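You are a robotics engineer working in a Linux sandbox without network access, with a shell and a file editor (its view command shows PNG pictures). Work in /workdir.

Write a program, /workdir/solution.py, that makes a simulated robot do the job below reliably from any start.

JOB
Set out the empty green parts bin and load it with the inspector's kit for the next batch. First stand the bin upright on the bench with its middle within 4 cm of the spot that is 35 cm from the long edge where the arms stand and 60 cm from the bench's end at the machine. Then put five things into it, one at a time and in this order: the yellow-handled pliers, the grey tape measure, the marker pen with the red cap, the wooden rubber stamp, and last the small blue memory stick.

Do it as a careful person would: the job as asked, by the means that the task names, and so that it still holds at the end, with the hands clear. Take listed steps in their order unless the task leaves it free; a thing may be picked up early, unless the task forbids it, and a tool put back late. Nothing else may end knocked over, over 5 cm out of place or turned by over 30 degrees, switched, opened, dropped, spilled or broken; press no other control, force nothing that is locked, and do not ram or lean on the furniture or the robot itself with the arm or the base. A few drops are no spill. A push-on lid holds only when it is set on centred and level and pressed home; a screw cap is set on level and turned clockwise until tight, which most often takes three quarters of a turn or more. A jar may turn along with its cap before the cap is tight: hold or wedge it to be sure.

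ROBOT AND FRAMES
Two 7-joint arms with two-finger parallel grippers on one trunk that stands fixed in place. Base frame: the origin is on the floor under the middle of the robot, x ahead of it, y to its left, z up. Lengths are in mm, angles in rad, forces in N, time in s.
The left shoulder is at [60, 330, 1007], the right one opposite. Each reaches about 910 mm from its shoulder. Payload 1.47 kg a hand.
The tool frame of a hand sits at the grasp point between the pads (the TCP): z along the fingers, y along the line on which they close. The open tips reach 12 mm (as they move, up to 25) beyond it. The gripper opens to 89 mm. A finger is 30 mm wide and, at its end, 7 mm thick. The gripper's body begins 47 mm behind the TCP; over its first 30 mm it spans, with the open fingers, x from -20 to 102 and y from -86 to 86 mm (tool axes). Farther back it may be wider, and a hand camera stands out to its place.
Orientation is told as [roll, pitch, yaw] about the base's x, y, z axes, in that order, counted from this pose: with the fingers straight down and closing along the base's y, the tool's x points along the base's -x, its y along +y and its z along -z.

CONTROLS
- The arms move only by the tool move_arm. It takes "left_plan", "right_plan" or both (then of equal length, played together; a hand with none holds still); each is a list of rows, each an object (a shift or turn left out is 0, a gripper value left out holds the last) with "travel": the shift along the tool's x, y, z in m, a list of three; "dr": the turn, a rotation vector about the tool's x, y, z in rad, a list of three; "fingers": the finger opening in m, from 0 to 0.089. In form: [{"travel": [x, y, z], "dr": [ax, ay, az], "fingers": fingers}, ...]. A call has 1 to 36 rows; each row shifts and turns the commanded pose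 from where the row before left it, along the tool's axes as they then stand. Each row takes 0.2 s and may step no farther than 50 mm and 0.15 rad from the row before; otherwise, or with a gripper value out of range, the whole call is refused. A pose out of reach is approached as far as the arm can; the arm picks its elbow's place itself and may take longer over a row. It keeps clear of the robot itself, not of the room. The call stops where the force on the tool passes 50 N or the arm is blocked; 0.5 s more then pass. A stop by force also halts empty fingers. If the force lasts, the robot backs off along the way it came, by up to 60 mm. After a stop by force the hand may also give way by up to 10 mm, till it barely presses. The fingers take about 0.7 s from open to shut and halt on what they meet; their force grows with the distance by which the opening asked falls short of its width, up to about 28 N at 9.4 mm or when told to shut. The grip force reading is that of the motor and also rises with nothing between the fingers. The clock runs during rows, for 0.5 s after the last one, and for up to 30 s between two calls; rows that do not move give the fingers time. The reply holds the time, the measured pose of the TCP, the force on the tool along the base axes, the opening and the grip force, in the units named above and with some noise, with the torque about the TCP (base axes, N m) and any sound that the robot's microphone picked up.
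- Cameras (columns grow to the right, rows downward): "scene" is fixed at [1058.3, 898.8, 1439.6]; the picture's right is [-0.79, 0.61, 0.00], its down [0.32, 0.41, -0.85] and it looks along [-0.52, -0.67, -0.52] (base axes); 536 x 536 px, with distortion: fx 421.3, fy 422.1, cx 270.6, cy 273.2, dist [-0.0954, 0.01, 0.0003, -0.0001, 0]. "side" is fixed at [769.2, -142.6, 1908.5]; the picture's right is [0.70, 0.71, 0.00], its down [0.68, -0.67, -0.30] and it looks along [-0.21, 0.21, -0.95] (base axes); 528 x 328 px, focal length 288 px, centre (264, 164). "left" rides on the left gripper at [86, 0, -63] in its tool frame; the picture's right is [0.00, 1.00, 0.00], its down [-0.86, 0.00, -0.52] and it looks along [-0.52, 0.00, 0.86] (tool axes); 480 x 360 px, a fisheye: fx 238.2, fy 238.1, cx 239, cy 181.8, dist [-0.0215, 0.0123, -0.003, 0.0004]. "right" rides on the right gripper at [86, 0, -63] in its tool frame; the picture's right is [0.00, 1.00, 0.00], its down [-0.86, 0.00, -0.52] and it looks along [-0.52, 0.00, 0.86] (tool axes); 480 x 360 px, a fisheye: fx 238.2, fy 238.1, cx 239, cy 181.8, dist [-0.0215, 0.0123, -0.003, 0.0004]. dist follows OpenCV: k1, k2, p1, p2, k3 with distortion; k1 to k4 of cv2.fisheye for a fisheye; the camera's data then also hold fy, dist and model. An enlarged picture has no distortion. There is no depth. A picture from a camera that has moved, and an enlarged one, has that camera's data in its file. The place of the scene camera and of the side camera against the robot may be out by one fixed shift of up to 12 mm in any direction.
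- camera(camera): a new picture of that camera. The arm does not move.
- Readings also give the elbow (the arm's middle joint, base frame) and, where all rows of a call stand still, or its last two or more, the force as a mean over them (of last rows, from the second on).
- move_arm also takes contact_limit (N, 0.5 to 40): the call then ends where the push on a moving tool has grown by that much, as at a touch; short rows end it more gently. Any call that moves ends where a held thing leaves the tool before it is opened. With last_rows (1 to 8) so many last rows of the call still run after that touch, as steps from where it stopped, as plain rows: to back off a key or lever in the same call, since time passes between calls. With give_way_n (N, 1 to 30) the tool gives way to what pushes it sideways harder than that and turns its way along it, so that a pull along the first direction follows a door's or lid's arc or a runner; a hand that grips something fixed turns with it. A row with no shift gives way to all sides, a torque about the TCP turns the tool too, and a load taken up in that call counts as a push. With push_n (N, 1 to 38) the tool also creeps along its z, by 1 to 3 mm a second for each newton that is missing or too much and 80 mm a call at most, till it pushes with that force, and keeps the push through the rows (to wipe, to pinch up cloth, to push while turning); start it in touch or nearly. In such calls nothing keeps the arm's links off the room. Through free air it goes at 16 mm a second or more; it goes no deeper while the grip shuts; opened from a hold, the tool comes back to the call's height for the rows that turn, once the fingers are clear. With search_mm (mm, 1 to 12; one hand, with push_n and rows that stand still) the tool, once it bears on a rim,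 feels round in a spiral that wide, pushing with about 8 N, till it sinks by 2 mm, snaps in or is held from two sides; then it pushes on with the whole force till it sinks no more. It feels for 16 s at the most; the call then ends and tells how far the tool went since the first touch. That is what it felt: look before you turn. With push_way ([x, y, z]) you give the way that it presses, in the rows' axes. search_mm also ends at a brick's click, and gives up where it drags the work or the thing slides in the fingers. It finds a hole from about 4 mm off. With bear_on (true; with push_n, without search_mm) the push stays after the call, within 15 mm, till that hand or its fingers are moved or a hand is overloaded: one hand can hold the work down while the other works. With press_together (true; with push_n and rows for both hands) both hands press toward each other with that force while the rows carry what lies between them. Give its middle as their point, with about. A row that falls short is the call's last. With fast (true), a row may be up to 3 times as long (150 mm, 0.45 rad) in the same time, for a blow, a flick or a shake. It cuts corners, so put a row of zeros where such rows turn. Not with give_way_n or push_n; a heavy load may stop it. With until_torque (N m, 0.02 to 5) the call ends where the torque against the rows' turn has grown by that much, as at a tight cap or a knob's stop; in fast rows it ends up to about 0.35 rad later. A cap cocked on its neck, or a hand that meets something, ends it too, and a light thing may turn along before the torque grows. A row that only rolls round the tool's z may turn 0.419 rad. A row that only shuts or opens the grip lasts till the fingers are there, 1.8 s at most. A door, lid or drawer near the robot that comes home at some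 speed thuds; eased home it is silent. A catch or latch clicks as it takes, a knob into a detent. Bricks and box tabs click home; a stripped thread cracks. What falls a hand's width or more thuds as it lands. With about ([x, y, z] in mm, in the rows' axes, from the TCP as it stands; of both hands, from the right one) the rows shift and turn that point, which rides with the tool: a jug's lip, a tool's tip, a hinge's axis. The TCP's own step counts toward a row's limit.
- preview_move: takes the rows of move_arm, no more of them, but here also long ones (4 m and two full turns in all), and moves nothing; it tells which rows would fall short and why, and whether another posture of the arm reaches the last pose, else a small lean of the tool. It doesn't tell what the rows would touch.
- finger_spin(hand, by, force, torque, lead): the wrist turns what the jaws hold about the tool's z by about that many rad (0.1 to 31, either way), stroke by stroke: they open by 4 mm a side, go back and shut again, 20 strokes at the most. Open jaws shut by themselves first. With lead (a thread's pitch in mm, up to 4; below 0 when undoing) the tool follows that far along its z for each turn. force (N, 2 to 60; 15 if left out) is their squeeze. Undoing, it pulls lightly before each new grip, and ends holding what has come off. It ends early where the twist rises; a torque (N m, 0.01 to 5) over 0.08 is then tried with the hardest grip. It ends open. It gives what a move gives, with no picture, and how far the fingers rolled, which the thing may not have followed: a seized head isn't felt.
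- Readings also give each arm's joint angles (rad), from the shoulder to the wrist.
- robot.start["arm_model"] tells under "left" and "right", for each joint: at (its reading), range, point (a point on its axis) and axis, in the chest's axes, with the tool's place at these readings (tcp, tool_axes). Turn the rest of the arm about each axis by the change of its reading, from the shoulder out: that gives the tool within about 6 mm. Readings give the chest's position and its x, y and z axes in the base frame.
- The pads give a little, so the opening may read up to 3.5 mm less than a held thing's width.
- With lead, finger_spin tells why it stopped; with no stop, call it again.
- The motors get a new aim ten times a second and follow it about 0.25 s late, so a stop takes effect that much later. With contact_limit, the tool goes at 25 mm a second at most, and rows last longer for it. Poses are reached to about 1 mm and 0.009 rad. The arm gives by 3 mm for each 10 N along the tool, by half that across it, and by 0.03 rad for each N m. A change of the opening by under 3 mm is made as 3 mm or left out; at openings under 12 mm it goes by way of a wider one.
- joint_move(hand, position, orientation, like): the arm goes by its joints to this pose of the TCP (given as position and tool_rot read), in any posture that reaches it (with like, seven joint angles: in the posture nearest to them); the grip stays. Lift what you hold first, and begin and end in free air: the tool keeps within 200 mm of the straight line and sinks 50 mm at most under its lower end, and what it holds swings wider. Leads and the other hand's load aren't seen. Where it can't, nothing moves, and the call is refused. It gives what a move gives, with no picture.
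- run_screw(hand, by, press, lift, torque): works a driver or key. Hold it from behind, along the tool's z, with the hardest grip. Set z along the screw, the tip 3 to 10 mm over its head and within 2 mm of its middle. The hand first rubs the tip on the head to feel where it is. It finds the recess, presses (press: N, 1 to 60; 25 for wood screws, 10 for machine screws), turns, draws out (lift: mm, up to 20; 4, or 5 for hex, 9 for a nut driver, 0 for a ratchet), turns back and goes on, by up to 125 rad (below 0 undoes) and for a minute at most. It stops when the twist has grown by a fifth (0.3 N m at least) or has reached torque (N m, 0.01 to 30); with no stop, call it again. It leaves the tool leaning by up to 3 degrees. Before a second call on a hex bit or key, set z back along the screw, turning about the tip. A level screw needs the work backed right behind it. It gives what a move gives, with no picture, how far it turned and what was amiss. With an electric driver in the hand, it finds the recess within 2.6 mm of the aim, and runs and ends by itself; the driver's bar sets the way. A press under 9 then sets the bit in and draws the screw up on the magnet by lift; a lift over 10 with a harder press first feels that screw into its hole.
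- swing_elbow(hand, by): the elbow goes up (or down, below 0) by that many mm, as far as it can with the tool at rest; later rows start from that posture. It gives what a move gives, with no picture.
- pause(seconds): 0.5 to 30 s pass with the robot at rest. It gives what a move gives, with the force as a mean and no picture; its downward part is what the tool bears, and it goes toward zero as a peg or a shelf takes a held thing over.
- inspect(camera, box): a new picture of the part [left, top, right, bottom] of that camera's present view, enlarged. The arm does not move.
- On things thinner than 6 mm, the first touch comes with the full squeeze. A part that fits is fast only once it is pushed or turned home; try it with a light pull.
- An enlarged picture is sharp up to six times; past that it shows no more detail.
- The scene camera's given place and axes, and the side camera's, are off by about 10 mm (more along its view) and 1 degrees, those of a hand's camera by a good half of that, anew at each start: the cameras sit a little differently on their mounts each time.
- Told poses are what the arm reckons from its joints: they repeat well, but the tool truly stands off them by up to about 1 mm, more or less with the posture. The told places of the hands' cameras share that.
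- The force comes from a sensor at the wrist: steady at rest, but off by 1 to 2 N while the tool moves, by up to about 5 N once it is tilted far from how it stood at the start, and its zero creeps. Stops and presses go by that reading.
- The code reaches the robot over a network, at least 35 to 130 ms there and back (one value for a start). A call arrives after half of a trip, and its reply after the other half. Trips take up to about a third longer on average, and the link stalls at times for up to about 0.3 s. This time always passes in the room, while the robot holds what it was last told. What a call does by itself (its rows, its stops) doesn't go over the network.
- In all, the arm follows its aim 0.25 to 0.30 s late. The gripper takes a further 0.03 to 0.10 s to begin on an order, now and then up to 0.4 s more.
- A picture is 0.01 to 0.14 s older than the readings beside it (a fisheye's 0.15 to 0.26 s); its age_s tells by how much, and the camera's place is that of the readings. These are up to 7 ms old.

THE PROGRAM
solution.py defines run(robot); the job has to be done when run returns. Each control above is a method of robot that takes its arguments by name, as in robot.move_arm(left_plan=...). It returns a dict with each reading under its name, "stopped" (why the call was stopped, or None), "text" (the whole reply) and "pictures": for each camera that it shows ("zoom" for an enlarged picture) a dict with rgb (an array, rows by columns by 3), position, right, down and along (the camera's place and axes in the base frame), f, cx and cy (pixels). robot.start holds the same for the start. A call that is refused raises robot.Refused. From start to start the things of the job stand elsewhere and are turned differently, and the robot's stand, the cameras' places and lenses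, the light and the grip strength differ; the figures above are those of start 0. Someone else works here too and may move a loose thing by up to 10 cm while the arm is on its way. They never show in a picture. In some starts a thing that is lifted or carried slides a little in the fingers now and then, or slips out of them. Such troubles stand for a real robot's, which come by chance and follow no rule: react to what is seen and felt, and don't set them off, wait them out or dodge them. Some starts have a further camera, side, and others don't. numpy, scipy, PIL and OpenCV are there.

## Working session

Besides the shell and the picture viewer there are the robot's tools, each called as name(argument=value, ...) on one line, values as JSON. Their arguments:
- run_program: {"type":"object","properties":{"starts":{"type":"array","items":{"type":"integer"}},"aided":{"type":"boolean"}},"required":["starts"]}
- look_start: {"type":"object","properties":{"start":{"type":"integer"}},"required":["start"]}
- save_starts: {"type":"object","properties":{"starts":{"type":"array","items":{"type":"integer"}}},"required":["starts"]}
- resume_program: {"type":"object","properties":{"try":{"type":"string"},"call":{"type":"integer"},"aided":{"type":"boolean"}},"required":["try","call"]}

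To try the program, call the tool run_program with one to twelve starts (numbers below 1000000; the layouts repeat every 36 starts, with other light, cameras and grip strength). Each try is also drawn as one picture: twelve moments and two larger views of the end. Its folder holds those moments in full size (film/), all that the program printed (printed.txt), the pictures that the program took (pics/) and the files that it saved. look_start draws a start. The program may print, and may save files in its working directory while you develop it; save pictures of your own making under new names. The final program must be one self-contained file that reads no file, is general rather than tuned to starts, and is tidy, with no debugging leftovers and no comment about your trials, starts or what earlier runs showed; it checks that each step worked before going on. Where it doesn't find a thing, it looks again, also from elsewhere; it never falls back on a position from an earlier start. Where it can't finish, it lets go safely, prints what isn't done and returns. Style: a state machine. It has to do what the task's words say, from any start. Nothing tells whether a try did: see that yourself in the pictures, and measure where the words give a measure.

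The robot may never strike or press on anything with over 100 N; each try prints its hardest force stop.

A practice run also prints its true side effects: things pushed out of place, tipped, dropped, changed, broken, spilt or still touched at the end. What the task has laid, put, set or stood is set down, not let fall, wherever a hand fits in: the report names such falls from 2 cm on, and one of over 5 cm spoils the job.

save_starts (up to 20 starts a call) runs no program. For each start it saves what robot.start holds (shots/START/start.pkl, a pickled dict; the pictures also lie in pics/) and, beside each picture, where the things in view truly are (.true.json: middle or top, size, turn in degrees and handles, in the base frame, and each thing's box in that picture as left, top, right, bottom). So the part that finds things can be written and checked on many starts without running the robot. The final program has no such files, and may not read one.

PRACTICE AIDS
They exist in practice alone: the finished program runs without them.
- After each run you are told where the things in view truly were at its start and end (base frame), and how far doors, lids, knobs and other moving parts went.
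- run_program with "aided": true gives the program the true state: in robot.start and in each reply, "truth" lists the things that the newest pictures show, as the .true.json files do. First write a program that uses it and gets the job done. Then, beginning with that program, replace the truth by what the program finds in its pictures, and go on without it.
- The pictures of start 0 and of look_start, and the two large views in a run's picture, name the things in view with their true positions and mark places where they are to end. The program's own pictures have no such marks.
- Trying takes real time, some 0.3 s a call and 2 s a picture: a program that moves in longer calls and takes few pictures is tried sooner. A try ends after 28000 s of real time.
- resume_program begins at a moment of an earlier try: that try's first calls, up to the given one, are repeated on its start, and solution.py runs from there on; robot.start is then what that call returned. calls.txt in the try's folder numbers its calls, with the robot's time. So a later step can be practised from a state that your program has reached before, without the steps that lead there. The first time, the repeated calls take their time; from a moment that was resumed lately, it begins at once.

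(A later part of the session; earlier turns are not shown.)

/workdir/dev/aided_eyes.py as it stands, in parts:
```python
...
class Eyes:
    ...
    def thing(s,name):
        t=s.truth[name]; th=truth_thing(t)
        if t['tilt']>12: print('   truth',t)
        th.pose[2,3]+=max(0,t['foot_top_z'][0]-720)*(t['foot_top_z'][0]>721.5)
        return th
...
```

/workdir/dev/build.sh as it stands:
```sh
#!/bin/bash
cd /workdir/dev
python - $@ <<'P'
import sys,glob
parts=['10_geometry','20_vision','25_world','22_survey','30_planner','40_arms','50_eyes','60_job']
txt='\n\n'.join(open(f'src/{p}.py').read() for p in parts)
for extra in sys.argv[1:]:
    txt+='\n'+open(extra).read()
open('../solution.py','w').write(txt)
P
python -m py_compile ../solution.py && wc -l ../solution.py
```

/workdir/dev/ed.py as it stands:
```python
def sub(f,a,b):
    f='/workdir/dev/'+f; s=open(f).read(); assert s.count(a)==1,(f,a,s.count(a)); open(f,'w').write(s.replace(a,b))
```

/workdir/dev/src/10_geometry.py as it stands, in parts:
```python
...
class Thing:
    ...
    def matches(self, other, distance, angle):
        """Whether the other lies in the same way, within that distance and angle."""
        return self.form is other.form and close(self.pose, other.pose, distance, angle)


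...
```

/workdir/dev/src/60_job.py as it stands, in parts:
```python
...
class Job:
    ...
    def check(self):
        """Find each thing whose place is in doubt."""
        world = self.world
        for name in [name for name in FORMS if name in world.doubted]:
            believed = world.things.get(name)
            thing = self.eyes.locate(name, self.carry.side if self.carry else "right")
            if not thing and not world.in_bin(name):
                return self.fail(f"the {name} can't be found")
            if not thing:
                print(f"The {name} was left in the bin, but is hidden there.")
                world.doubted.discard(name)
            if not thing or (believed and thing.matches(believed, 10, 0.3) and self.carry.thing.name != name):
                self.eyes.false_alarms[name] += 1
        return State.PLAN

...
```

```bash
cd /workdir/dev; cat src/25_world.py src/50_eyes.py src/22_survey.py
```

```text
# ---------------------------------------------------------------- what is known of the bench

COMFORTABLE_BIN, FARTHEST_BIN = 820.0, 850.0  # from the loading arm's shoulder
SPOT_LEEWAY = 28.0  # how much of the spot's tolerance may be spent on bringing the bin into reach
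BIN_ASKEW = -0.1  # from facing the loading arm's shoulder


@dataclass
class Bench:
    top: float
    corner: np.ndarray  # where the arms' edge meets the machine's end
    yaw: float

    def to_base(self, from_edge, from_end):
        return self.corner + vector(from_edge, from_end, 0) @ turn(Z, self.yaw).T

    @property
    def spot(self):
        return self.to_base(SPOT_FROM_EDGE, SPOT_FROM_END)

    @property
    def rest_zone(self):
        """The bounds in x and y of the strip along the arms' edge where things may be rested."""
        return list(zip(self.to_base(40, 150)[:2], self.to_base(330, 900)[:2]))

    def room(self, points):
        """How far each set of points keeps from the bench's edges."""
        return ((points - self.corner) @ turn(Z, self.yaw))[..., :2].min((-1, -2))

    def holds(self, points, margin=0.0):
        return self.room(points[..., None, :]) > margin

    def in_reach(self, points):
        """Whether the points lie over the part of the bench that the arms work on."""
        nearest = np.min([distance_from(side, points) for side in SHOULDER], 0)
        return self.holds(points) & (nearest < 1000) & (points[..., 1] < SHOULDER["left"][1] + 250)

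    @property
    def machine(self):
        return place(pose(turn(Z, self.yaw), self.corner), block((-600, 1200), (-500, 0), (0, 1200), 2000.0))


@dataclass
class World:
    """The bench and the things as last seen."""
    bench: Bench = None
    things: dict = field(default_factory=dict)
    loader: str = None  # the arm that loads the bin
    loaded: set = field(default_factory=set)
    doubted: set = field(default_factory=set)  # things that may no longer be where they were seen
    clutter: list = field(default_factory=list)  # outlines of what else stands on the bench
    shunned: list = field(default_factory=list)  # tool poses on the way to which the hand met something

    def in_bin(self, name):
        return name in self.loaded

    def over_bin(self, point):
        return (np.abs(place(np.linalg.inv(self.things[BIN].pose), point[None])[0, :2]) < BIN_FOOT).all()

    def update(self, thing):
        """Note where a thing is; what lies in the bin goes along with it."""
        if thing.name == BIN and BIN in self.things:
            shift = thing.pose @ np.linalg.inv(self.things[BIN].pose)
            self.things.update({name: self.things[name].at(shift @ self.things[name].pose)
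                                for name in self.loaded})
        elif thing.name != BIN and BIN in self.things:
            self.loaded = self.loaded | {thing.name} if self.over_bin(thing.centre) else self.loaded - {thing.name}
        self.things[thing.name] = thing

    def choose_loader(self):
        """The arm that loads the bin: one that reaches well into it, and then the one nearer to the kit."""
        def cost(side):
            too_far = max(distance_from(side, self.bench.spot) - SPOT_LEEWAY - FARTHEST_BIN, 0)
            return 200 * too_far + max(distance_from(side, self.things[name].centre) for name in KIT)

        self.loader = min(SHOULDER, key=cost)

    def bin_target(self):
        """The bin on its spot, with its low front to the loading arm."""
        yaw = heading(self.bench.spot - SHOULDER[self.loader])
        nearer = np.clip(distance_from(self.loader, self.bench.spot) - COMFORTABLE_BIN, 0, SPOT_LEEWAY)
        x, y, _ = self.bench.spot - nearer * level(yaw)
        form = FORMS[BIN][0]
        return Thing(form, form.resting(x, y, yaw + BIN_ASKEW, self.bench.top))

    def with_bin_placed(self):
        """A copy in which the bin stands on its spot and the other things where they are."""
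        later = replace(self, things=dict(self.things))
        later.update(self.bin_target())
        return later

    def riding_with(self, name):
        """A thing and what is carried along with it."""
        return [name] + [other for other in KIT if name == BIN and self.in_bin(other)]

    def others(self, *names):
        return [thing for name, thing in self.things.items() if name not in names]

    def obstacles(self, without=(), extra=()):
        parts = [part for thing in self.others(*without) for part in thing.solid]
        return Obstacles([*parts, *extra, *self.clutter, self.bench.machine])
# ---------------------------------------------------------------- looking

# Stations from which the bench is seen; the first four make the survey.
LOOKOUTS = ((560, 0.0, 1060, -1.72, 0.1), (640, 0.15, 1060, 0, 0.5), (720, 0.3, 1000, 0, 0.8),
            (560, 0.33, 1060, 1.72, 0.1), (620, 0.55, 1040, 0, 0.4), (680, -0.05, 1000, 0, 0.55))
OVERHEAD = 330.0  # the camera's height over the bench for a look at one thing
# The least agreement with which a thing counts as seen: from close by, from the lookouts, and among the load.
SEEN, GLIMPSED, SEEN_IN_BIN = 0.6, 0.4, 0.4
MOST_FALSE_ALARMS = 2


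def overhead(side, target, top):
    """The tool pose from which the hand's camera looks down on a place."""
    radius, bearing = distance_from(side, target), heading(target - SHOULDER[side])
    rotation = turn(Z, bearing) @ FINGERS_DOWN @ turn(Y, np.interp(radius, (450, 720), (0, CAMERA_LEAN)))
    camera = SHOULDER[side] * (1, 1, 0) + max(radius, 640) * level(bearing) + (top + OVERHEAD) * Z
    return within_reach(side, pose(rotation, camera - rotation @ CAMERA_PLACE))


def best_of(results):
    return max(results, key=lambda result: result[0], default=(0.0, None))[1]


class Eyes:
    """Keeps the world up to date by the hands' cameras."""

    def __init__(self, world, arms):
        self.world, self.arms = world, arms
        self.casts, self.mounts = {}, {}
        self.false_alarms = Counter()

    def view(self, side):
        view = View(side, *self.arms[side].picture(), self.casts[side])
        view.bound_by(self.world.bench)
        return view.remounted(self.mounts)

    def survey(self, lookouts):
        """Measure the bench, the cameras' true places and what stands on the bench. Tells whether the bench showed."""
        views = []
        for side, arm in self.arms.items():
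            shots = []
            for lookout in lookouts:
                self.arms.go(side, station(side, *lookout))
                shots.append(arm.picture())
            self.casts[side] = colour_cast([shot[0] for shot in shots])
            views += [View(side, *shot, self.casts[side]) for shot in shots]
        bench = bench_at(views, bench_height(views) - 8)  # most of the detail is a little above the top
        for _ in range(2):
            if bench:
                self.mounts, rise = calibrate(views, self.glimpse_all(views, bench, 0.25))
                views = [view.remounted(self.mounts) for view in views]
                bench = bench_at(views, bench.top + rise)
        if not bench:
            return False
        things = self.glimpse_all(views, bench, GLIMPSED)
        self.world.bench, self.world.clutter = bench, clutter(views, bench, things)
        for thing in things:
            self.world.update(thing)
        self.world.doubted = set(FORMS) - set(self.world.things)
        return True

    @staticmethod
    def glimpse_all(views, bench, least):
        for view in views:
            view.bound_by(bench)
        things = []
        for name in FORMS:
            thing = best_of(result for result in find(name, views, bench, things) if result[0] > least)
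            things += [thing] if thing else []
        return things

    def recognise(self, name, view):
        """Note where a thing is, if the view shows it well enough. Returns it, or None."""
        world = self.world

        def least(thing):
            return SEEN_IN_BIN if world.in_bin(name) and world.over_bin(thing.centre) else SEEN

        results = find(name, [view], world.bench, world.others(name), world.things.get(name))
        thing = best_of((score, thing) for score, thing in results if score > least(thing))
        if thing:
            world.update(thing)
            world.doubted.discard(name)
        return thing

    def has_moved(self, thing, view, others):
        """Whether the view shows that a thing is no longer where it was."""
        share = Sighting(thing, view, view.hiding(thing, others)).overlap()[1]
        if share < (0.4 if thing.name == BIN else 0.75) or np.linalg.norm(thing.centre - view.eye) > 450:
            return False
        score, seen = fitted(thing, [view], others)
        return score < 0.3 or not seen.matches(thing, 14, 0.4)

    def look(self, side, name):
        """Look for a thing from where the hand is, and doubt the others that aren't in their places."""
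        view, world = self.view(side), self.world
        thing = self.recognise(name, view)
        if thing and world.in_bin(name):
            self.recognise(BIN, view)
        for other in world.others(name):
            if self.false_alarms[other.name] < MOST_FALSE_ALARMS and self.has_moved(other, view, world.others(other.name)):
                world.doubted.add(other.name)
        return thing

    def bin_has_moved(self, carry):
        """Look past the load at the bin."""
        load = carry.thing.at(self.arms[carry.side].tool @ carry.hold)
        others = self.world.others(BIN, load.name) + [load]
        return (self.false_alarms[BIN] < MOST_FALSE_ALARMS
                and self.has_moved(self.world.things[BIN], self.view(carry.side), others))

    def look_down(self, side, name, target):
        self.arms.go(side, overhead(side, target, self.world.bench.top))
        self.arms[side].open_to(FULL_OPEN)
        return self.look(side, name)

    def locate(self, name, first_side):
        """Look down on the place where a thing should be, then from all lookouts. Returns it, or None."""
        world, believed = self.world, self.world.things.get(name)
        sides = sorted(SHOULDER, key=lambda side: side != first_side)
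        if believed:
            sides.sort(key=lambda side: max(distance_from(side, believed.centre), 900))
            for side in sides:
                thing = self.look_down(side, name, believed.centre)
                if thing:
                    return thing
        for side, lookout in product(sides, reversed(LOOKOUTS)):
            self.arms.go(side, station(side, *lookout))
            results = find(name, [self.view(side)], world.bench, world.others(name))
            glimpse = best_of(result for result in results if result[0] > GLIMPSED)
            thing = glimpse and self.look_down(side, name, glimpse.centre)
            if thing:
                return thing
        return None
# ---------------------------------------------------------------- measuring the bench

MOUNT_SPREAD = (5.0, 5.0, 5.0, 0.01, 0.01, 0.01)  # how far a hand's camera may sit from its told place
GREYNESS, GREENNESS = np.float32([[1 / 3, 1 / 3, 1 / 3], [-0.5, 1.0, -0.5]])
STEP_REACH = 4  # grid points to each side of an edge


def bench_height(views):
    """The height of the level plane on which the views show the same detail."""
    greys = [view.logs @ GREYNESS for view in views]
    details = [np.clip(cv2.GaussianBlur(grey, (0, 0), 1.5) - cv2.GaussianBlur(grey, (0, 0), 6), -0.2, 0.2)
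               for grey in greys]

    def accord(height):
        grid = vector(np.arange(400, 950, 7)[:, None], np.arange(-600, 400, 7), height)
        seen = np.nan_to_num([view.at(detail, grid) for view, detail in zip(views, details)])
        return (seen.sum(0) ** 2).sum() / (seen ** 2).sum()

    return max(np.arange(600.0, 860.0, 5.0), key=accord)


def steps(views, grid, weights, most):
    """How a mix of the colours' logarithms changes along the rows of a grid, in each view that shows it."""
    seen = np.array([view.at(view.logs @ weights, grid) for view in views])
    return np.ma.masked_invalid(seen[..., 2 * STEP_REACH:] - seen[..., :-2 * STEP_REACH]).clip(-most, most)


def bench_at(views, top):
    """The bench with a top of this height, or None if its edges don't show.

    Its long edge is a step from the dark floor to the bright top; its end is one to the greenish machine.
    """
    xs, ys = np.arange(250.0, 750.0, 2.0), np.arange(-450.0, 450.0, 10.0)
    brighter = steps(views, vector(xs, ys[:, None], top), GREYNESS, 1.0).mean(0).filled(0)
    edge = xs[STEP_REACH + gaussian_filter1d(brighter, 2).argmax(1)]
    slope, offset = theilslopes(edge, ys, method="joint")[:2]
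    on_edge = np.abs(edge - offset - slope * ys) < 10
    if on_edge.mean() < 0.4:
        return None
    slope, offset = np.polyfit(ys[on_edge], edge[on_edge], 1)
    frame = pose(turn(Z, -np.arctan(slope)), (offset, 0, top))
    ys = np.arange(-200.0, -900.0, -2.0)
    grid = place(frame, vector(np.arange(30, 450, 8)[:, None], ys, 0))
    greener = np.ma.median(steps(views, grid, GREENNESS, 0.03), 1).mean(0).filled(0)
    other_shade = np.abs(np.ma.median(steps(views, grid, GREYNESS, 0.1), 1)).mean(0).filled(0)
    strength = gaussian_filter1d(greener * np.sqrt(other_shade), 2)
    if strength.max() < 0.0007:
        return None
    return Bench(top, place(frame, vector([0], ys[STEP_REACH + strength.argmax()], 0))[0], heading(frame[:3, 0]))


def calibrate(views, things):
    """Corrections of each hand's camera and of the bench's height, with which all views agree on the things."""
    sightings = [(index, sighting) for index, thing in enumerate(things)
                 for sighting in sightings_of(thing, views, things[:index] + things[index + 1:])]

    def mounts(changes):
        return dict(zip(SHOULDER, changes[1:13].reshape(2, 6)))

    def arrange(changes):
        moved = [shifted(thing, *change, changes[0]) for thing, change in zip(things, changes[13:].reshape(-1, 3))]
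        remounted = {view: view.remounted(mounts(changes)) for view in views}
        return [Sighting(moved[index], remounted[sighting.view], sighting.hidden) for index, sighting in sightings]

    changes = adjust(arrange, (20.0,) + 2 * MOUNT_SPREAD + len(things) * (25.0, 25.0, 0.4))
    return mounts(changes), changes[0]


def clutter(views, bench, things):
    """Outlines, tile by tile, of what else stands on the bench: where all views show something other than its grey."""
    cells = bench.to_base(np.arange(20, 700, 10)[:, None], np.arange(20, 1300, 10))
    heights = np.arange(10, 170, 15)
    shown = []
    for view in views:
        known = grown(view.drawn([part for thing in things for part in thing.parts]), 4)
        other = np.where(known, np.nan, grown((view.shade < 0.5) | (view.saturation > 0.25), 1))
        shown.append([view.at(other, cells + height * Z) for height in heights])
    seen, taken = np.isfinite(shown).sum(0), np.nansum(shown, 0)
    standing = np.cumprod((seen >= 3) & (taken > 0.8 * seen), 0).sum(0) * bench.in_reach(cells)
    tops = (cells + heights[standing - 1, None] * Z)[standing > 1]
    tiles = np.unique(tops[:, :2] // 50, axis=0, return_inverse=True)[1]
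    return [np.vstack([tops[tiles == tile] + (x, y, 0) for x, y in product((-8, 8), repeat=2)]) for tile in set(tiles)]
```

```bash
cd /workdir/dev; cat src/20_vision.py; cat trace.py truth.py simplan.py stress.py par.sh
```

```text
# ---------------------------------------------------------------- pictures

# Each colour's range of hue, in degrees, and its least saturation.
HUES = {"red": (-14, 13, 0.3), "wood": (14, 34.5, 0.28), "yellow": (34.5, 65, 0.3),
        "green": (85, 155, 0.17), "blue": (203, 242, 0.3)}
WIDEST_ANGLE = 1.05  # off a fisheye's axis


def nudge(change):
    """The pose that shifts by the first three numbers and turns by the last three."""
    return pose(Rotation.from_rotvec(change[3:]).as_matrix(), change[:3])


def grown(mask, pixels):
    kernel = cv2.getStructuringElement(cv2.MORPH_ELLIPSE, (2 * pixels + 1, 2 * pixels + 1))
    return cv2.dilate(mask.astype(np.uint8), kernel) > 0


def filled(mask):
    contours = cv2.findContours(mask.astype(np.uint8), cv2.RETR_EXTERNAL, cv2.CHAIN_APPROX_SIMPLE)[0]
    return cv2.drawContours(np.zeros(mask.shape, np.uint8), contours, -1, 1, cv2.FILLED) > 0


def sample(image, pixels, outside=0.0):
    return map_coordinates(image, np.moveaxis(pixels, -1, 0)[::-1], output=float, order=1, cval=outside)


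def colour_cast(pictures):
    """A camera's tint, from the bright pixels, which are mostly of the grey bench."""
    pixels = np.vstack([picture["rgb"][::4, ::4].reshape(-1, 3) for picture in pictures]).astype(np.float32)
    pixels = pixels[(pixels.mean(1) > np.median(pixels)) & (pixels.max(1) < 250)]
    return np.median(pixels / pixels.mean(1, keepdims=True), 0)


class View:
    """A picture of a hand's fisheye camera, sorted into colours."""

    def __init__(self, side, picture, tool, opening, cast):
        axes = np.column_stack([picture[axis] for axis in ("right", "down", "along")])
        self.side = side
        self.camera = self.told_camera = pose(axes, picture["position"])
        self.focal, self.middle = np.array([picture["f"], picture["fy"]]), np.array([picture["cx"], picture["cy"]])
        self.lens = np.append(picture["dist"][::-1], 1)
        rgb = np.minimum(picture["rgb"] / cast, 255 / cast.max()).astype(np.float32)
        hsv = cv2.cvtColor(cv2.GaussianBlur(rgb, (0, 0), 0.6), cv2.COLOR_RGB2HSV)
        self.hue, self.saturation, self.brightness = (hsv[..., 0] + 60) % 360 - 60, hsv[..., 1], hsv[..., 2]
        self.warmth = cv2.GaussianBlur(rgb[..., 0] - rgb[..., 2], (0, 0), 1.0) / (self.brightness + 8)
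        self.grid = np.moveaxis(np.indices(self.hue.shape)[::-1], 0, -1)
        fingers = self.drawn([place(tool, part) for part in hand_parts(float(round(opening)))[:6]])
        self.blind = grown(fingers, 12) | (self.off_axis(self.grid) > WIDEST_ANGLE) | self.behind_palm(tool)
        self.shade = self.brightness / self.background()
        self.logs = np.log(cv2.GaussianBlur(rgb, (0, 0), 0.6) + 8)
        self.off_bench = np.zeros_like(self.blind)
        self.masks, self.edges = {}, {}

    def bound_by(self, bench):
        """Note what lies beyond the bench, where the floor is as dark as the tape."""
        self.off_bench = ~bench.holds(self.on_level(self.grid, bench.top), 5)
        self.masks, self.edges = {}, {}

    @property
    def eye(self):
        return self.camera[:3, 3]

    def remounted(self, mounts):
        """The same view with the camera's told place corrected."""
        view = copy(self)
        view.camera = self.told_camera @ nudge(mounts[self.side])
        return view

    def pixels(self, points):
        local = (points - self.eye) @ self.camera[:3, :3]
        radius = np.hypot(local[..., 0], local[..., 1]) + 1e-9
        angle = np.arctan2(radius, local[..., 2])
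        bent = angle * np.polyval(self.lens, np.minimum(angle, 1.4) ** 2)
        return self.middle + self.focal * local[..., :2] * (bent / radius)[..., None]

    def pixel_size(self, points):
        return np.linalg.norm(points - self.eye, axis=-1) / self.focal[0]

    def off_axis(self, pixels):
        angles = np.linspace(0, 1.4, 100)
        bent = np.linalg.norm((pixels - self.middle) / self.focal, axis=-1)
        return np.interp(bent, angles * np.polyval(self.lens, angles ** 2), angles)

    def on_level(self, pixels, height):
        """Where the pixels' rays meet a level plane; far away for those that don't."""
        angle, around = self.off_axis(pixels), heading((pixels - self.middle) / self.focal)
        rays = (level(around) * np.sin(angle)[..., None] + Z * np.cos(angle)[..., None]) @ self.camera[:3, :3].T
        return self.eye + rays * ((height - self.eye[2]) / np.minimum(rays[..., 2:], -1e-3))

    def at(self, image, points):
        """What an image of this view holds for a grid of points; NaN where they aren't in sight."""
        image = np.where(self.blind, np.nan, image).astype(np.float32)
        return cv2.remap(image, self.pixels(points).astype(np.float32), None, cv2.INTER_LINEAR, borderValue=np.nan)

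    def drawn(self, parts):
        canvas = np.zeros(self.hue.shape, np.uint8)
        for part in parts:
            cv2.fillConvexPoly(canvas, cv2.convexHull((8 * self.pixels(part)).astype(np.int32)), 1, shift=3)
        return canvas.view(bool)

    def behind_palm(self, tool):
        return self.grid[..., 1] > self.pixels(place(tool, PALM_EDGE))[:, 1].min() - 12

    def background(self):
        """The brightness of the grey background, carried on behind what is dark or coloured."""
        small = np.s_[::6, ::6]
        brightness, grey = self.brightness[small], (~self.blind & (self.saturation < 0.07))[small]
        estimate = np.percentile(brightness, 70)
        for _ in range(4):
            weight = (grey & (brightness > 0.72 * estimate)).astype(np.float32) + 1e-6
            estimate = cv2.GaussianBlur(brightness * weight, (0, 0), 5) / cv2.GaussianBlur(weight, (0, 0), 5)
        return cv2.resize(estimate, self.hue.shape[::-1]) + 1

    def mask(self, colour):
        """The patches of a colour. The tape's dark grey differs from a shadow by being a little warm."""
        if colour not in self.masks:
            if colour == "dark":
                found = ((self.shade - 4 * np.maximum(self.warmth, 0) < 0.42) & (self.shade < 0.8)
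                         & (self.saturation < 0.28) & ~self.mask_of_hue("green") & ~self.blind & ~self.off_bench)
            else:
                found = self.mask_of_hue(colour)
            self.masks[colour] = filled(cv2.medianBlur(found.astype(np.uint8), 3))
        return self.masks[colour]

    def mask_of_hue(self, colour):
        first, last, least = HUES[colour]
        return (first < self.hue) & (self.hue < last) & (self.saturation > np.maximum(least, 6 / (self.brightness + 1)))

    def edge_distance(self, colour, points):
        """How far the points appear from the edge of a colour's patches: below 0 inside."""
        if colour not in self.edges:
            mask = self.mask(colour)
            inside, outside = (cv2.distanceTransform(m.astype(np.uint8), cv2.DIST_L2, 5) for m in (mask, ~mask))
            self.edges[colour] = np.where(mask, 0.5 - inside, outside - 0.5).clip(-200, 200)
        pixels = np.clip(self.pixels(points), 0, self.grid[-1, -1])
        return sample(self.edges[colour], pixels) * self.pixel_size(points)

    def hiding(self, thing, others):
        """The pixels in which the hand or other things hide this one."""
        line = thing.centre - self.eye

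        def in_front(part):
            along = (part - self.eye) @ unit(line)
            return along[(((part - self.eye) ** 2).sum(1) - along ** 2).argmin()] < np.linalg.norm(line)

        parts = [part for other in others for part in other.solid if thing.name == BIN or in_front(part)]
        return self.blind | grown(self.drawn(parts) | self.off_bench & (thing.name == TAPE), 2)


# ---------------------------------------------------------------- fitting shapes to pictures

def rim(part, eye, step):
    """Points, in their order, on the outline of a convex part as it is seen from the eye."""
    offsets = part - eye
    ahead = unit(offsets[(offsets ** 2).sum(1).argmin()])
    flat = offsets @ np.linalg.svd(ahead[None])[2][1:].T / np.maximum(offsets @ ahead, 1)[:, None]
    order = cv2.convexHull(flat.astype(np.float32), returnPoints=False)[:, 0]
    corners = part[np.append(order, order[0])]
    way = np.append(0, np.cumsum(np.linalg.norm(np.diff(corners, axis=0), axis=1)))
    return np.column_stack([np.interp(np.arange(0, way[-1], step), way, values) for values in corners.T])


@dataclass
class Sighting:
    """A thing in a supposed pose, held against one view."""
    thing: Thing
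    view: View
    hidden: np.ndarray

    def edge_points(self):
        """Points, in the thing's frame, that should lie on the visible edge of its colour."""
        form = self.thing.form
        rims = [rim(part, self.view.eye, form.length / 50) for part in self.thing.parts]
        flat = [self.view.pixels(points) for points in rims]
        corner, size = np.vstack(flat).min(0), np.ptp(np.vstack(flat), axis=0).max()
        flat = [(pixels - corner) * 290 / size + 5 for pixels in flat]
        canvas = np.zeros((300, 300), np.uint8)
        for pixels in flat:
            cv2.fillPoly(canvas, [pixels.round().astype(np.int32)], 1)
        points, pixels = np.vstack(rims[:len(form.coloured)]), np.vstack(flat[:len(form.coloured)])
        inner = sample(cv2.erode(canvas, None, iterations=2), pixels) > 0.5
        unseen = sample(self.hidden, self.view.pixels(points), outside=1.0) > 0
        return place(np.linalg.inv(self.thing.pose), points[~inner & ~unseen])

    def misses(self, points):
        return self.view.edge_distance(COLOUR[self.thing.name], place(self.thing.pose, points))

    def patches(self):
        """Round the thing: where its colour should show, where it does, the pixels, and the share in sight."""
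        parts = [place(self.thing.pose, part) for part in self.thing.form.coloured]
        pixels = self.view.pixels(np.vstack(parts))
        margin = 0.2 * np.ptp(pixels, axis=0).max() + 2
        (left, top), (right, bottom) = (np.maximum(corner, 0).astype(int)
                                        for corner in (pixels.min(0) - margin, pixels.max(0) + margin))
        box = np.s_[top:bottom, left:right]
        drawn, seen = self.view.drawn(parts)[box], ~self.hidden[box]
        framed = ((pixels > 0) & (pixels < self.view.grid[-1, -1])).all(1).mean()
        share = framed * (drawn & seen).sum() / max(drawn.sum(), 1)
        return drawn & seen, self.view.mask(COLOUR[self.thing.name])[box] & seen, self.view.grid[box], share

    def overlap(self):
        """How well the shape and the colour's patches agree, from 0 to 1, and the share in sight."""
        expected, found, _, share = self.patches()
        return (expected & found).sum() / max((expected | found).sum(), 1), share

    def agreement(self):
        """The same, but it also counts how closely the edges meet."""
        overlap, share = self.overlap()
        misses = self.misses(self.edge_points())
        closeness = 1 / (1 + (misses / (1.5 + self.view.pixel_size(self.thing.centre))) ** 2)
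        return (overlap + closeness.sum() / max(len(misses), 1)) / 2, share


def agreement(sightings):
    """How well the views bear a thing out, from 0 to 1; little of it in sight counts against it."""
    values, shares = np.array([sighting.agreement() for sighting in sightings]).T
    return values @ shares ** 2 / max((shares ** 2).sum(), 0.3)


def adjust(arrange, spreads):
    """The changes, each within about its spread, for which the sightings that `arrange` gives fit best."""
    spreads = np.array(spreads, float)
    changes, identity = np.zeros(len(spreads)), np.eye(len(spreads))
    for softness in (12, 8, 5, 3, 2, 2, 2):
        edges = [sighting.edge_points() for sighting in arrange(changes * spreads)]
        misses, *stepped = [np.concatenate([sighting.misses(points) for sighting, points in zip(arrange(trial * spreads), edges)])
                            for trial in (changes, *(changes + 0.02 * identity))]
        slopes = (np.array(stepped) - misses) / 0.02
        weighted = slopes / (softness ** 2 + misses ** 2)
        changes = changes - np.linalg.solve(weighted @ slopes.T + identity, weighted @ misses + changes)
    return changes * spreads


def shifted(thing, x, y, yaw, z=0.0):
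    return thing.at(pose(turn(Z, yaw) @ thing.pose[:3, :3], thing.centre + (x, y, z)))


def sightings_of(thing, views, others):
    """Its sightings in the views that show some of it."""
    sightings = [Sighting(thing, view, view.hiding(thing, others)) for view in views]
    return [sighting for sighting in sightings if sighting.overlap()[1] > 0.15]


def fitted(thing, views, others):
    """How well the thing fits the views at the best place nearby on its support, and the thing there."""
    sightings = sightings_of(thing, views, others)
    if not sightings:
        return 0.0, thing

    def arrange(changes):
        moved = shifted(thing, *changes)
        return [replace(sighting, thing=moved) for sighting in sightings]

    best = arrange(adjust(arrange, (25, 25, 0.4)))
    return agreement(best), best[0].thing


def guesses(name, view, bench, others):
    """Rough poses in which the thing would explain patches of its colour on the bench."""
    form = FORMS[name][0]
    height = bench.top + np.ptp(form.points[:, 2]) / 2
    _, _, stats, middles = cv2.connectedComponentsWithStats((view.mask(COLOUR[name]) & ~view.blind).astype(np.uint8))
    pixels, middles = stats[1:, cv2.CC_STAT_AREA], middles[1:]
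    places = view.on_level(middles, height)
    areas = pixels * view.pixel_size(places) ** 2 / form.length ** 2
    likely = np.flatnonzero(bench.in_reach(places) & (areas > 0.005) & (areas < 2))
    likely = likely[np.argsort(-areas[likely])][:6]
    groups = {(i,) for i in likely[:4]}
    groups |= {tuple(likely[np.linalg.norm(places[likely] - places[i], axis=1) < form.length]) for i in likely}
    found = []
    for group in map(list, groups):
        target = view.on_level(np.average(middles[group], 0, pixels[group]), height)
        hidden = view.hiding(Thing(form, pose(position=target)), others)
        for variant, yaw in product(FORMS[name], np.arange(0, 2 * np.pi, np.pi / 10)):
            sighting = Sighting(Thing(variant, variant.resting(*target[:2], yaw, bench.top)), view, hidden)
            expected, _, grid, _ = sighting.patches()
            if expected.any():
                x, y, _ = target - view.on_level(grid[expected].mean(0), height)
                sighting.thing = shifted(sighting.thing, x, y, 0)
                overlap, share = sighting.overlap()
                found.append((overlap * min(2 * share, 1), sighting.thing))
    return found


def find(name, views, bench, others, believed=None):
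    """The ways in which the thing may lie on the bench, each with how well it fits the views."""
    pool = sorted((guess for view in views for guess in guesses(name, view, bench, others)), key=lambda guess: -guess[0])
    tried = []
    for _, thing in pool:
        alike = [other for other in tried if np.linalg.norm(other.centre - thing.centre) < 0.3 * thing.form.length]
        if len(tried) < 14 and len(alike) < 7 and not any(
                other.form is thing.form and abs(wrap(other.yaw - thing.yaw)) < 0.5 for other in alike):
            tried.append(thing)
    results = [fitted(thing, views, others) for thing in tried + [believed] if thing]
    return [(score - 0.02 * (thing.form is not FORMS[name][0]) + 0.05 * bool(believed and thing.matches(believed, 15, 0.3)), thing)
            for score, thing in results if bench.in_reach(thing.centre)]
import builtins,pickle,time,traceback
_CLK=[0,0]; _TRUTH={}; _FRESH=[]; _JOB=[None]
def print(*a,**k):
    with open('trace.txt','a') as f: builtins.print(*a,file=f)
    if str(a[0]).startswith(('Not ','The ','Traceback')): builtins.print(*a)
def _sh(n): return n.split()[-1]
def _fi(t): return FORMS[t.name].index(t.form)
def _err(th):
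    t=_TRUTH.get(th.name)
    if not t or th.name not in _FRESH: return ''
    tr=truth_thing(t); d=th.centre-tr.centre; a=wrap(th.yaw-tr.yaw)
    if th.name in(TAPE,STAMP,STICK): a=wrap(2*a)/2
    if th.name==STICK: d=min((d,d-13*level(tr.yaw)),key=np.linalg.norm)
    return f"err({d[0]:.1f},{d[1]:.1f},{np.degrees(a):.0f}) tilt{t['tilt']}"+(' BAD' if np.hypot(*d[:2])>7 or abs(a)>.15 else '')
def _trace():
    for n in ('survey','plan','approach','grasp','transport','set_down','check','divert','give_up','finish'):
        f=getattr(Job,n)
        def g(self,f=f,n=n):
            _JOB[0]=self; t0=time.process_time(); r=f(self); c=self.carry; x=''
            if n=='survey' and self.world.bench:
                w=self.world; x=f"top {w.bench.top:.1f} spot {np.round(w.bench.spot,1)} yaw {w.bench.yaw:.4f} clutter {len(w.clutter)} doubted {w.doubted}\n"+'\n'.join(f"   {_sh(k)} f{_fi(t)} {np.round(t.centre)} {np.degrees(t.yaw):.0f} {_err(t)}" for k,t in w.things.items())
                x+='\n   mounts '+str({k:np.round(v*[1,1,1,1e3,1e3,1e3],1) for k,v in self.eyes.mounts.items()})
            if c is not None:
                a=self.arm
                if n in('plan','divert') and r in(State.APPROACH,State.CARRY): x=f"{_sh(c.thing.name)} f{_fi(c.thing)} {c.side} w{c.grip.width} final={c.final} cost {c.cost:.1f} from {np.round(c.thing.centre)} to {np.round(c.end[:3,3])}"
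                if n=='grasp': x=f"width {a.width} off {np.round(a.tool[:3,3]-c.pick[:3,3],1)}"
                if n=='transport' and r is not State.SET_DOWN: x=f"width {a.width} off {np.round(a.tool[:3,3]-c.put[:3,3],1)}"
            if r is State.CHECK and n=='plan': x=str(self.world.doubted)
            if n=='finish' and self.world.bench and BIN in self.world.things: x=f"bin {np.round(self.world.things[BIN].centre,1)} spot {np.round(self.world.bench.spot,1)} loaded {len(self.world.loaded)}"
            if x or (n,r.name) not in(('approach','GRASP'),('check','PLAN'),('transport','SET_DOWN'),('set_down','CHECK')): print(f"[{_CLK[0]:.0f}s #{_CLK[1]}] {n}->{r.name} {x} cpu{time.process_time()-t0:.0f}")
            return r
        setattr(Job,n,g)
    rd=Arm.read
    def read(self,reply):
        s=rd(self,reply); _CLK[0]=reply['clock']; self.last=reply
        with open('joints.txt','a') as f: builtins.print(_CLK[1],self.side,np.round(self.tool[:3,3]),'spin %.2f'%lean_and_spin(self.side,self.tool)[1],'lean',np.round(lean_and_spin(self.side,self.tool)[0],2),reply[self.side+'_joint angles'],file=f)
        if s and 'changed by as m' not in s: print('   stop',self.side,np.round(self.tool[:3,3],1),s[:90],reply[self.side+'_ft_force'])
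        if 'ound' in reply['text']: print('   SOUND',[l for l in reply['text'].splitlines() if 'ound' in l])
        return s
    Arm.read=read
    lg=Job.let_go
    def let_go(self):
        print('   let go at',np.round(self.arm.tool[:3,3]-self.carry.put[:3,3],1),'w',self.arm.width); return lg(self)
    Job.let_go=let_go
    ar=Arm.arrive
    def arrive(self,path,*a):
        ok=ar(self,path,*a)
        if not ok: print('   NOT ARRIVED',np.round(path[-1][:3,3]),np.round(self.tool[:3,3]),self.joints)
        return ok
    Arm.arrive=arrive
    te=Arm.take_easy_posture
    def take(self,end):
        j=self.joints; te(self,end); print('   posture',self.side,j,'->',self.joints,np.round(self.tool[:3,3]))
    Arm.take_easy_posture=take
    pc=Arm.picture
    def picture(self):
        pic,tool,width=pc(self); j=_JOB[0]; w=j.world; st=[f.name for f in traceback.extract_stack()]
        tag=next((t for t in('survey','bin_has_moved','look_down','locate','approach') if t in st),'?')
        rec=dict(tag=tag,side=self.side,pic=pic,truth=dict(_TRUTH),fresh=list(_FRESH),tool=tool,width=width,call=_CLK[1],name=j.carry.thing.name if j.carry else None,hold=j.carry.hold if j.holding else None,
                 believed={k:(_fi(t),t.pose) for k,t in w.things.items()},loaded=set(w.loaded),doubted=set(w.doubted),casts=dict(j.eyes.casts),mounts=dict(j.eyes.mounts),bench=w.bench and (w.bench.top,w.bench.corner,w.bench.yaw))
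        with open('log.pkl','ab') as f: pickle.dump(rec,f)
        _N[0]+=1
        return pic,tool,width
    Arm.picture=picture
    global find
    fd=find
    def find(*a,**k):
        r=fd(*a,**k); _RES[:]=r; return r
    rc=Eyes.recognise
    def recognise(self,name,view):
        b=self.world.things.get(name); th=rc(self,name,view); R=sorted(_RES,key=lambda r:-r[0])
        if th:
            rival=[s for s,t in R if np.linalg.norm(t.centre-th.centre)>25]; sc=next(s for s,t in R if t is th)
            print(f"   see{_N[0]-1} {_sh(name)} f{_fi(th)} {sc:.2f} (rival {max(rival,default=0):.2f}) {np.round(th.centre)}"+(f" moved {np.linalg.norm(th.centre-b.centre):.1f} {abs(wrap(th.yaw-b.yaw)):.2f}" if b else ''),'in' if self.world.in_bin(name) else '',_err(th))
        else: print(f"   see{_N[0]-1} {_sh(name)} NOT SEEN",[(round(s,2),_fi(t),np.round(t.centre)) for s,t in R[:2]],_TRUTH.get(name,{}).get('centre'))
        return th
    Eyes.recognise=recognise
    hm=Eyes.has_moved
    def has_moved(self,thing,view,others):
        r=hm(self,thing,view,others)
        if r: sc,th=fitted(thing,[view],others); print(f"   see{_N[0]-1} DOUBT {_sh(thing.name)} {sc:.2f} {np.round(th.centre-thing.centre)} {wrap(th.yaw-thing.yaw):.2f}",_err(thing))
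        return r
    Eyes.has_moved=has_moved
_N=[0]; _RES=[]; _trace()
class _Count:
    def __init__(s,r): s._r=r
    def __getattr__(s,k):
        v=getattr(s._r,k)
        if callable(v) and k!='Refused':
            def f(*a,**kw):
                _CLK[1]+=1
                try: r=v(*a,**kw)
                except Exception as e: print('   REFUSED',k,e); raise
                if k=='camera' and 'truth' in r:
                    _TRUTH.update({t['name']:t for t in r['truth']}); _FRESH[:]=[t['name'] for t in r['truth']]
                return r
            return f
        return v
_run=run
def run(robot): _run(_Count(robot))
np.set_printoptions(suppress=True,linewidth=200)
def truth_thing(t,top=720.):
    m=FORMS[t['name']][0]; yaw=np.radians(t['yaw']+(90 if t['name']==BIN else 0))
    c=np.array(t['centre'],float)
    if t['name']==PLIERS: c=c+level(yaw+np.pi/2)*8*(1 if t['tilt']<90 else -1)
    if t['name']==STICK: c=c-level(yaw)*6.5
    return Thing(m,m.resting(c[0],c[1],yaw,top))
def truth_bench(t):
    return Bench(720.,np.array([t['top'][0]-160-350,t['top'][1]-85-600,720.]),0.)
def truth_world(n):
    import json,glob
    w=World()
    for f in sorted(glob.glob(f'/workdir/shots/{n}/pics/*.true.json')):
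        for t in json.load(open(f))['things']:
            if t['name']=='robot bench': w.bench=truth_bench(t)
            elif t['name'] in FORMS: w.things[t['name']]=truth_thing(t)
    w.choose_loader(); return w
exec(open('/workdir/dev/vload.py').read())
def desc(c):
    if c is None: return 'NONE'
    return f"{c.thing.name.split()[-1][:4]}{'>' if c.final else '~'}{c.side[0]}{c.grip.width:.0f}c{c.cost:.0f}"+('' if c.final else f"@{c.end[0,3]:.0f},{c.end[1,3]:.0f}"+('L' if c.end_form is not FORMS[c.thing.name][0] else ''))
def settle(c):
    m=FORMS[c.thing.name][0] if c.thing.form.ajar else c.end_form; low=place(c.end,m.points)[:,2].min()
    return Thing(m,m.resting(*c.end[:2,3],Thing(m,c.end).yaw,low))
def placed(w): return w.things[BIN].matches(w.bin_target(),10,.15)
def sim(w,tag):
    t0=time.time(); out=[f'{tag} {w.loader[0]}']; n=Counter()
    while True:
        und=[BIN]*(not placed(w))+[k for k in KIT if not w.in_bin(k)]
        if not und: break
        k=und[0]; n[k]+=1
        if n[k]>10: out.append('LOOP'); break
        c=choose_carry(w,k); out.append(desc(c))
        if c is None: out.append('('+k+')'); break
        w.update(settle(c))
    print(*out,f'{time.time()-t0:.0f}s',flush=True)
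if __name__=='__main__':
  for n in map(int,sys.argv[1:]): sim(truth_world(n),n)
__name__='x'; exec(open('/workdir/dev/simplan.py').read())
def free(w,th,gap=2):
    o=w.others(th.name)
    return Obstacles([p for t in o for p in t.parts]).clearance(th.points*(1,1,0)+(0,0,700))>gap and Obstacles(th.parts).clearance(np.vstack([t.points for t in o])*(1,1,0)+(0,0,700))>gap and w.bench.room(th.centre[None])>15
def scatter(w,k,rng,a,b,r,anyform):
    for _ in range(200):
        f=FORMS[k][rng.integers(len(FORMS[k]))] if anyform and rng.random()<.6 else FORMS[k][0]
        p=a+(b-a)*rng.random()+r*np.sqrt(rng.random())*level(rng.uniform(0,7))
        th=Thing(f,f.resting(p[0],p[1],w.things[k].yaw+rng.uniform(-1,1)*(np.pi if anyform else 1.5),720))
        if free(w,th,2 if anyform else 10): w.update(th); return f"[{k.split()[-1][:4]} f{FORMS[k].index(f)} {p[0]:.0f},{p[1]:.0f},{np.degrees(th.yaw):.0f}]"
    return ''
def stress(seed):
    rng=np.random.default_rng(seed); w=truth_world(seed%36); t0=time.time(); out=[f'{seed} {w.loader[0]}']; n=Counter()
    k=(BIN,PLIERS)[rng.integers(2)]; out.append(scatter(w,k,rng,w.things[k].centre,w.things[k].centre,100,False))
    victim=KIT[rng.integers(5)]; res='ok'
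    while True:
        und=[BIN]*(not placed(w))+[k for k in KIT if not w.in_bin(k)]
        if not und: break
        k=und[0]; n[k]+=1
        if n[k]>10: res='LOOP'; break
        if k==victim: victim=None; out.append(scatter(w,k,rng,w.things[k].centre,w.things[BIN].centre,70,True))
        c=choose_carry(w,k); out.append(desc(c))
        if c is None: res='NONE'; break
        w.update(settle(c))
    if res!='ok': pickle.dump((w.bench.corner,w.loader,{k:(FORMS[k].index(t.form),t.pose) for k,t in w.things.items()},w.loaded),open(f'/tmp/stress_{seed}.pkl','wb'))
    print(res,*out,f'{time.time()-t0:.0f}s',flush=True)
for s in map(int,sys.argv[1:]): stress(s)
# par.sh script.py 'run prefixes'
export OMP_NUM_THREADS=1; cd /workdir/dev
R=($(python -c "
exec(open('vload.py').read()); print(*runs_of(*'$2'.split()))")); n=$((${#R[@]}/2))
python $1 ${R[@]:0:$n} > /tmp/e1 2>&1 & python $1 ${R[@]:$n} > /tmp/e2 2>&1; wait; cat /tmp/e1 /tmp/e2
```

```bash
cd /workdir/dev; python - <<'E'
from ed import sub
sub('src/60_job.py','''            if not thing or (believed and thing.matches(believed, 10, 0.3) and self.carry.thing.name != name):
''','''            handled = self.carry and self.carry.thing.name == name
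            if not thing or (believed and not handled and thing.matches(believed, 10, 0.3)):
''')
E
./build.sh truth.py trace.py
```

```text
1890 ../solution.py
```

run_program(starts=[44,72,73,74,75,76], aided=true)

```text
start 44: the program ran to its end; ended at 464 s after 235 calls; force stops 0; side effects: memory stick was let fall 2 cm into its place; picture: runs/014_start44/film.png
truly, at the start (base frame, mm): parts bin middle [751.0, 264.0, 782.0], turned 179.0 degrees; robot bench top [1000.0, 135.0, 720.0], turned 180.0 degrees; pliers middle [535.0, -60.0, 728.0], turned -96.0 degrees; tape measure middle [823.0, -231.0, 753.0], turned 106.0 degrees; marker pen middle [648.0, -292.0, 729.0], turned 91.0 degrees; rubber stamp middle [625.0, 74.0, 759.0], turned 118.0 degrees; memory stick middle [762.0, -119.0, 724.0], turned 122.0 degrees
truly, at the end (base frame, mm): parts bin middle [814.0, 38.0, 782.0], turned -70.0 degrees; robot bench top [1000.0, 135.0, 720.0], turned 180.0 degrees; pliers middle [833.0, 59.0, 732.0], turned 167.0 degrees; tape measure middle [760.0, -9.0, 757.0], turned -21.0 degrees; marker pen middle [837.0, 52.0, 746.0], turned 61.0 degrees; rubber stamp middle [744.0, 40.0, 763.0], turned 156.0 degrees; memory stick middle [790.0, 58.0, 739.0], turned -103.0 degrees
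The bin stands on its spot, with the kit in it.

start 72: the program ran to its end; ended at 679 s after 364 calls; force stops 0; side effects: none; picture: runs/014_start72/film.png
truly, at the start (base frame, mm): parts bin middle [788.0, 313.0, 782.0], turned 0.0 degrees; robot bench top [1000.0, 85.0, 720.0], turned 180.0 degrees; pliers middle [607.0, -163.0, 728.0], turned -129.0 degrees; tape measure middle [879.0, -241.0, 753.0], turned -36.0 degrees; marker pen middle [640.0, -344.0, 729.0], turned -75.0 degrees; rubber stamp middle [559.0, 62.0, 759.0], turned 48.0 degrees; memory stick middle [714.0, -165.0, 724.0], turned 75.0 degrees
truly, at the end (base frame, mm): parts bin middle [817.0, -11.0, 782.0], turned -73.0 degrees; robot bench top [1000.0, 85.0, 720.0], turned 180.0 degrees; pliers middle [837.0, 9.0, 732.0], turned 164.0 degrees; tape measure middle [756.0, -55.0, 757.0], turned -24.0 degrees; marker pen middle [836.0, 4.0, 747.0], turned 51.0 degrees; rubber stamp middle [745.0, -9.0, 763.0], turned 155.0 degrees; memory stick middle [762.0, -187.0, 729.0], turned 78.0 degrees
The tape measure slipped out of the fingers.
The rubber stamp slipped out of the fingers.
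The rubber stamp slipped out of the fingers.
The memory stick slipped out of the fingers.
Not finished, since the memory stick can't be found. Not done: loading the memory stick.

start 73: the program ran to its end; ended at 471 s after 244 calls; force stops 0; side effects: none; picture: runs/014_start73/film.png
truly, at the start (base frame, mm): parts bin middle [820.0, 72.0, 782.0], turned -3.0 degrees; robot bench top [1050.0, 35.0, 720.0], turned 180.0 degrees; pliers middle [593.0, -132.0, 728.0], turned 126.0 degrees; tape measure middle [899.0, -256.0, 753.0], turned 67.0 degrees; marker pen middle [736.0, -307.0, 729.0], turned -99.0 degrees; rubber stamp middle [591.0, 17.0, 759.0], turned -26.0 degrees; memory stick middle [774.0, -204.0, 724.0], turned -12.0 degrees
truly, at the end (base frame, mm): parts bin middle [866.0, -60.0, 782.0], turned -77.0 degrees; robot bench top [1050.0, 35.0, 720.0], turned 180.0 degrees; pliers middle [882.0, -41.0, 732.0], turned 159.0 degrees; tape measure middle [807.0, -100.0, 757.0], turned -29.0 degrees; marker pen middle [915.0, -62.0, 745.0], turned -121.0 degrees; rubber stamp middle [795.0, -50.0, 763.0], turned -28.0 degrees; memory stick middle [875.0, -16.0, 738.0], turned 59.0 degrees
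The bin stands on its spot, with the kit in it.

start 74: the program ran to its end; ended at 712 s after 380 calls; force stops 0; side effects: none; picture: runs/014_start74/film.png
truly, at the start (base frame, mm): parts bin middle [788.0, 332.0, 782.0], turned 178.0 degrees; robot bench top [1000.0, 135.0, 720.0], turned 180.0 degrees; pliers middle [661.0, 41.0, 728.0], turned 71.0 degrees; tape measure middle [786.0, -144.0, 753.0], turned 79.0 degrees; marker pen middle [679.0, -244.0, 729.0], turned -34.0 degrees; rubber stamp middle [552.0, 194.0, 759.0], turned -152.0 degrees; memory stick middle [700.0, -100.0, 724.0], turned 180.0 degrees
truly, at the end (base frame, mm): parts bin middle [816.0, 35.0, 782.0], turned -70.0 degrees; robot bench top [1000.0, 135.0, 720.0], turned 180.0 degrees; pliers middle [834.0, 57.0, 732.0], turned 167.0 degrees; tape measure middle [762.0, -14.0, 757.0], turned -21.0 degrees; marker pen middle [838.0, 50.0, 747.0], turned 55.0 degrees; rubber stamp middle [746.0, 34.0, 763.0], turned 157.0 degrees; memory stick middle [804.0, 47.0, 745.0], turned -115.0 degrees
The parts bin slipped out of the fingers.
The marker pen slipped out of the fingers.
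The memory stick was left in the bin, but is hidden there.
The bin stands on its spot, with the kit in it.

start 75: the program ran to its end; ended at 403 s after 198 calls; force stops 0; side effects: none; picture: runs/014_start75/film.png
truly, at the start (base frame, mm): parts bin middle [806.0, 182.0, 782.0], turned -75.0 degrees; robot bench top [1050.0, 35.0, 720.0], turned 180.0 degrees; pliers middle [635.0, -141.0, 728.0], turned -3.0 degrees; tape measure middle [857.0, -311.0, 753.0], turned -131.0 degrees; marker pen middle [685.0, -379.0, 729.0], turned -47.0 degrees; rubber stamp middle [637.0, -12.0, 759.0], turned -157.0 degrees; memory stick middle [710.0, -230.0, 724.0], turned -176.0 degrees
truly, at the end (base frame, mm): parts bin middle [866.0, -54.0, 782.0], turned -77.0 degrees; robot bench top [1050.0, 35.0, 720.0], turned 180.0 degrees; pliers middle [880.0, -36.0, 732.0], turned 160.0 degrees; tape measure middle [807.0, -96.0, 757.0], turned 152.0 degrees; marker pen middle [910.0, -51.0, 747.0], turned 59.0 degrees; rubber stamp middle [791.0, -48.0, 763.0], turned -27.0 degrees; memory stick middle [863.0, -43.0, 744.0], turned -129.0 degrees
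The bin stands on its spot, with the kit in it.

start 76: the program ran to its end; ended at 541 s after 280 calls; force stops 0; side effects: none; picture: runs/014_start76/film.png
truly, at the start (base frame, mm): parts bin middle [764.0, 53.0, 782.0], turned -8.0 degrees; robot bench top [1000.0, 35.0, 720.0], turned 180.0 degrees; pliers middle [560.0, -149.0, 728.0], turned 152.0 degrees; tape measure middle [803.0, -318.0, 753.0], turned 6.0 degrees; marker pen middle [654.0, -376.0, 729.0], turned 27.0 degrees; rubber stamp middle [571.0, 39.0, 759.0], turned 163.0 degrees; memory stick middle [691.0, -221.0, 724.0], turned -133.0 degrees
truly, at the end (base frame, mm): parts bin middle [833.0, -49.0, 782.0], turned -76.0 degrees; robot bench top [1000.0, 35.0, 720.0], turned 180.0 degrees; pliers middle [852.0, -31.0, 732.0], turned 160.0 degrees; tape measure middle [775.0, -93.0, 757.0], turned -27.0 degrees; marker pen middle [857.0, -38.0, 746.0], turned 49.0 degrees; rubber stamp middle [760.0, -44.0, 763.0], turned 155.0 degrees; memory stick middle [821.0, -42.0, 745.0], turned -131.0 degrees
The pliers slipped out of the fingers.
The parts bin slipped out of the fingers.
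The bin stands on its spot, with the kit in it.
```

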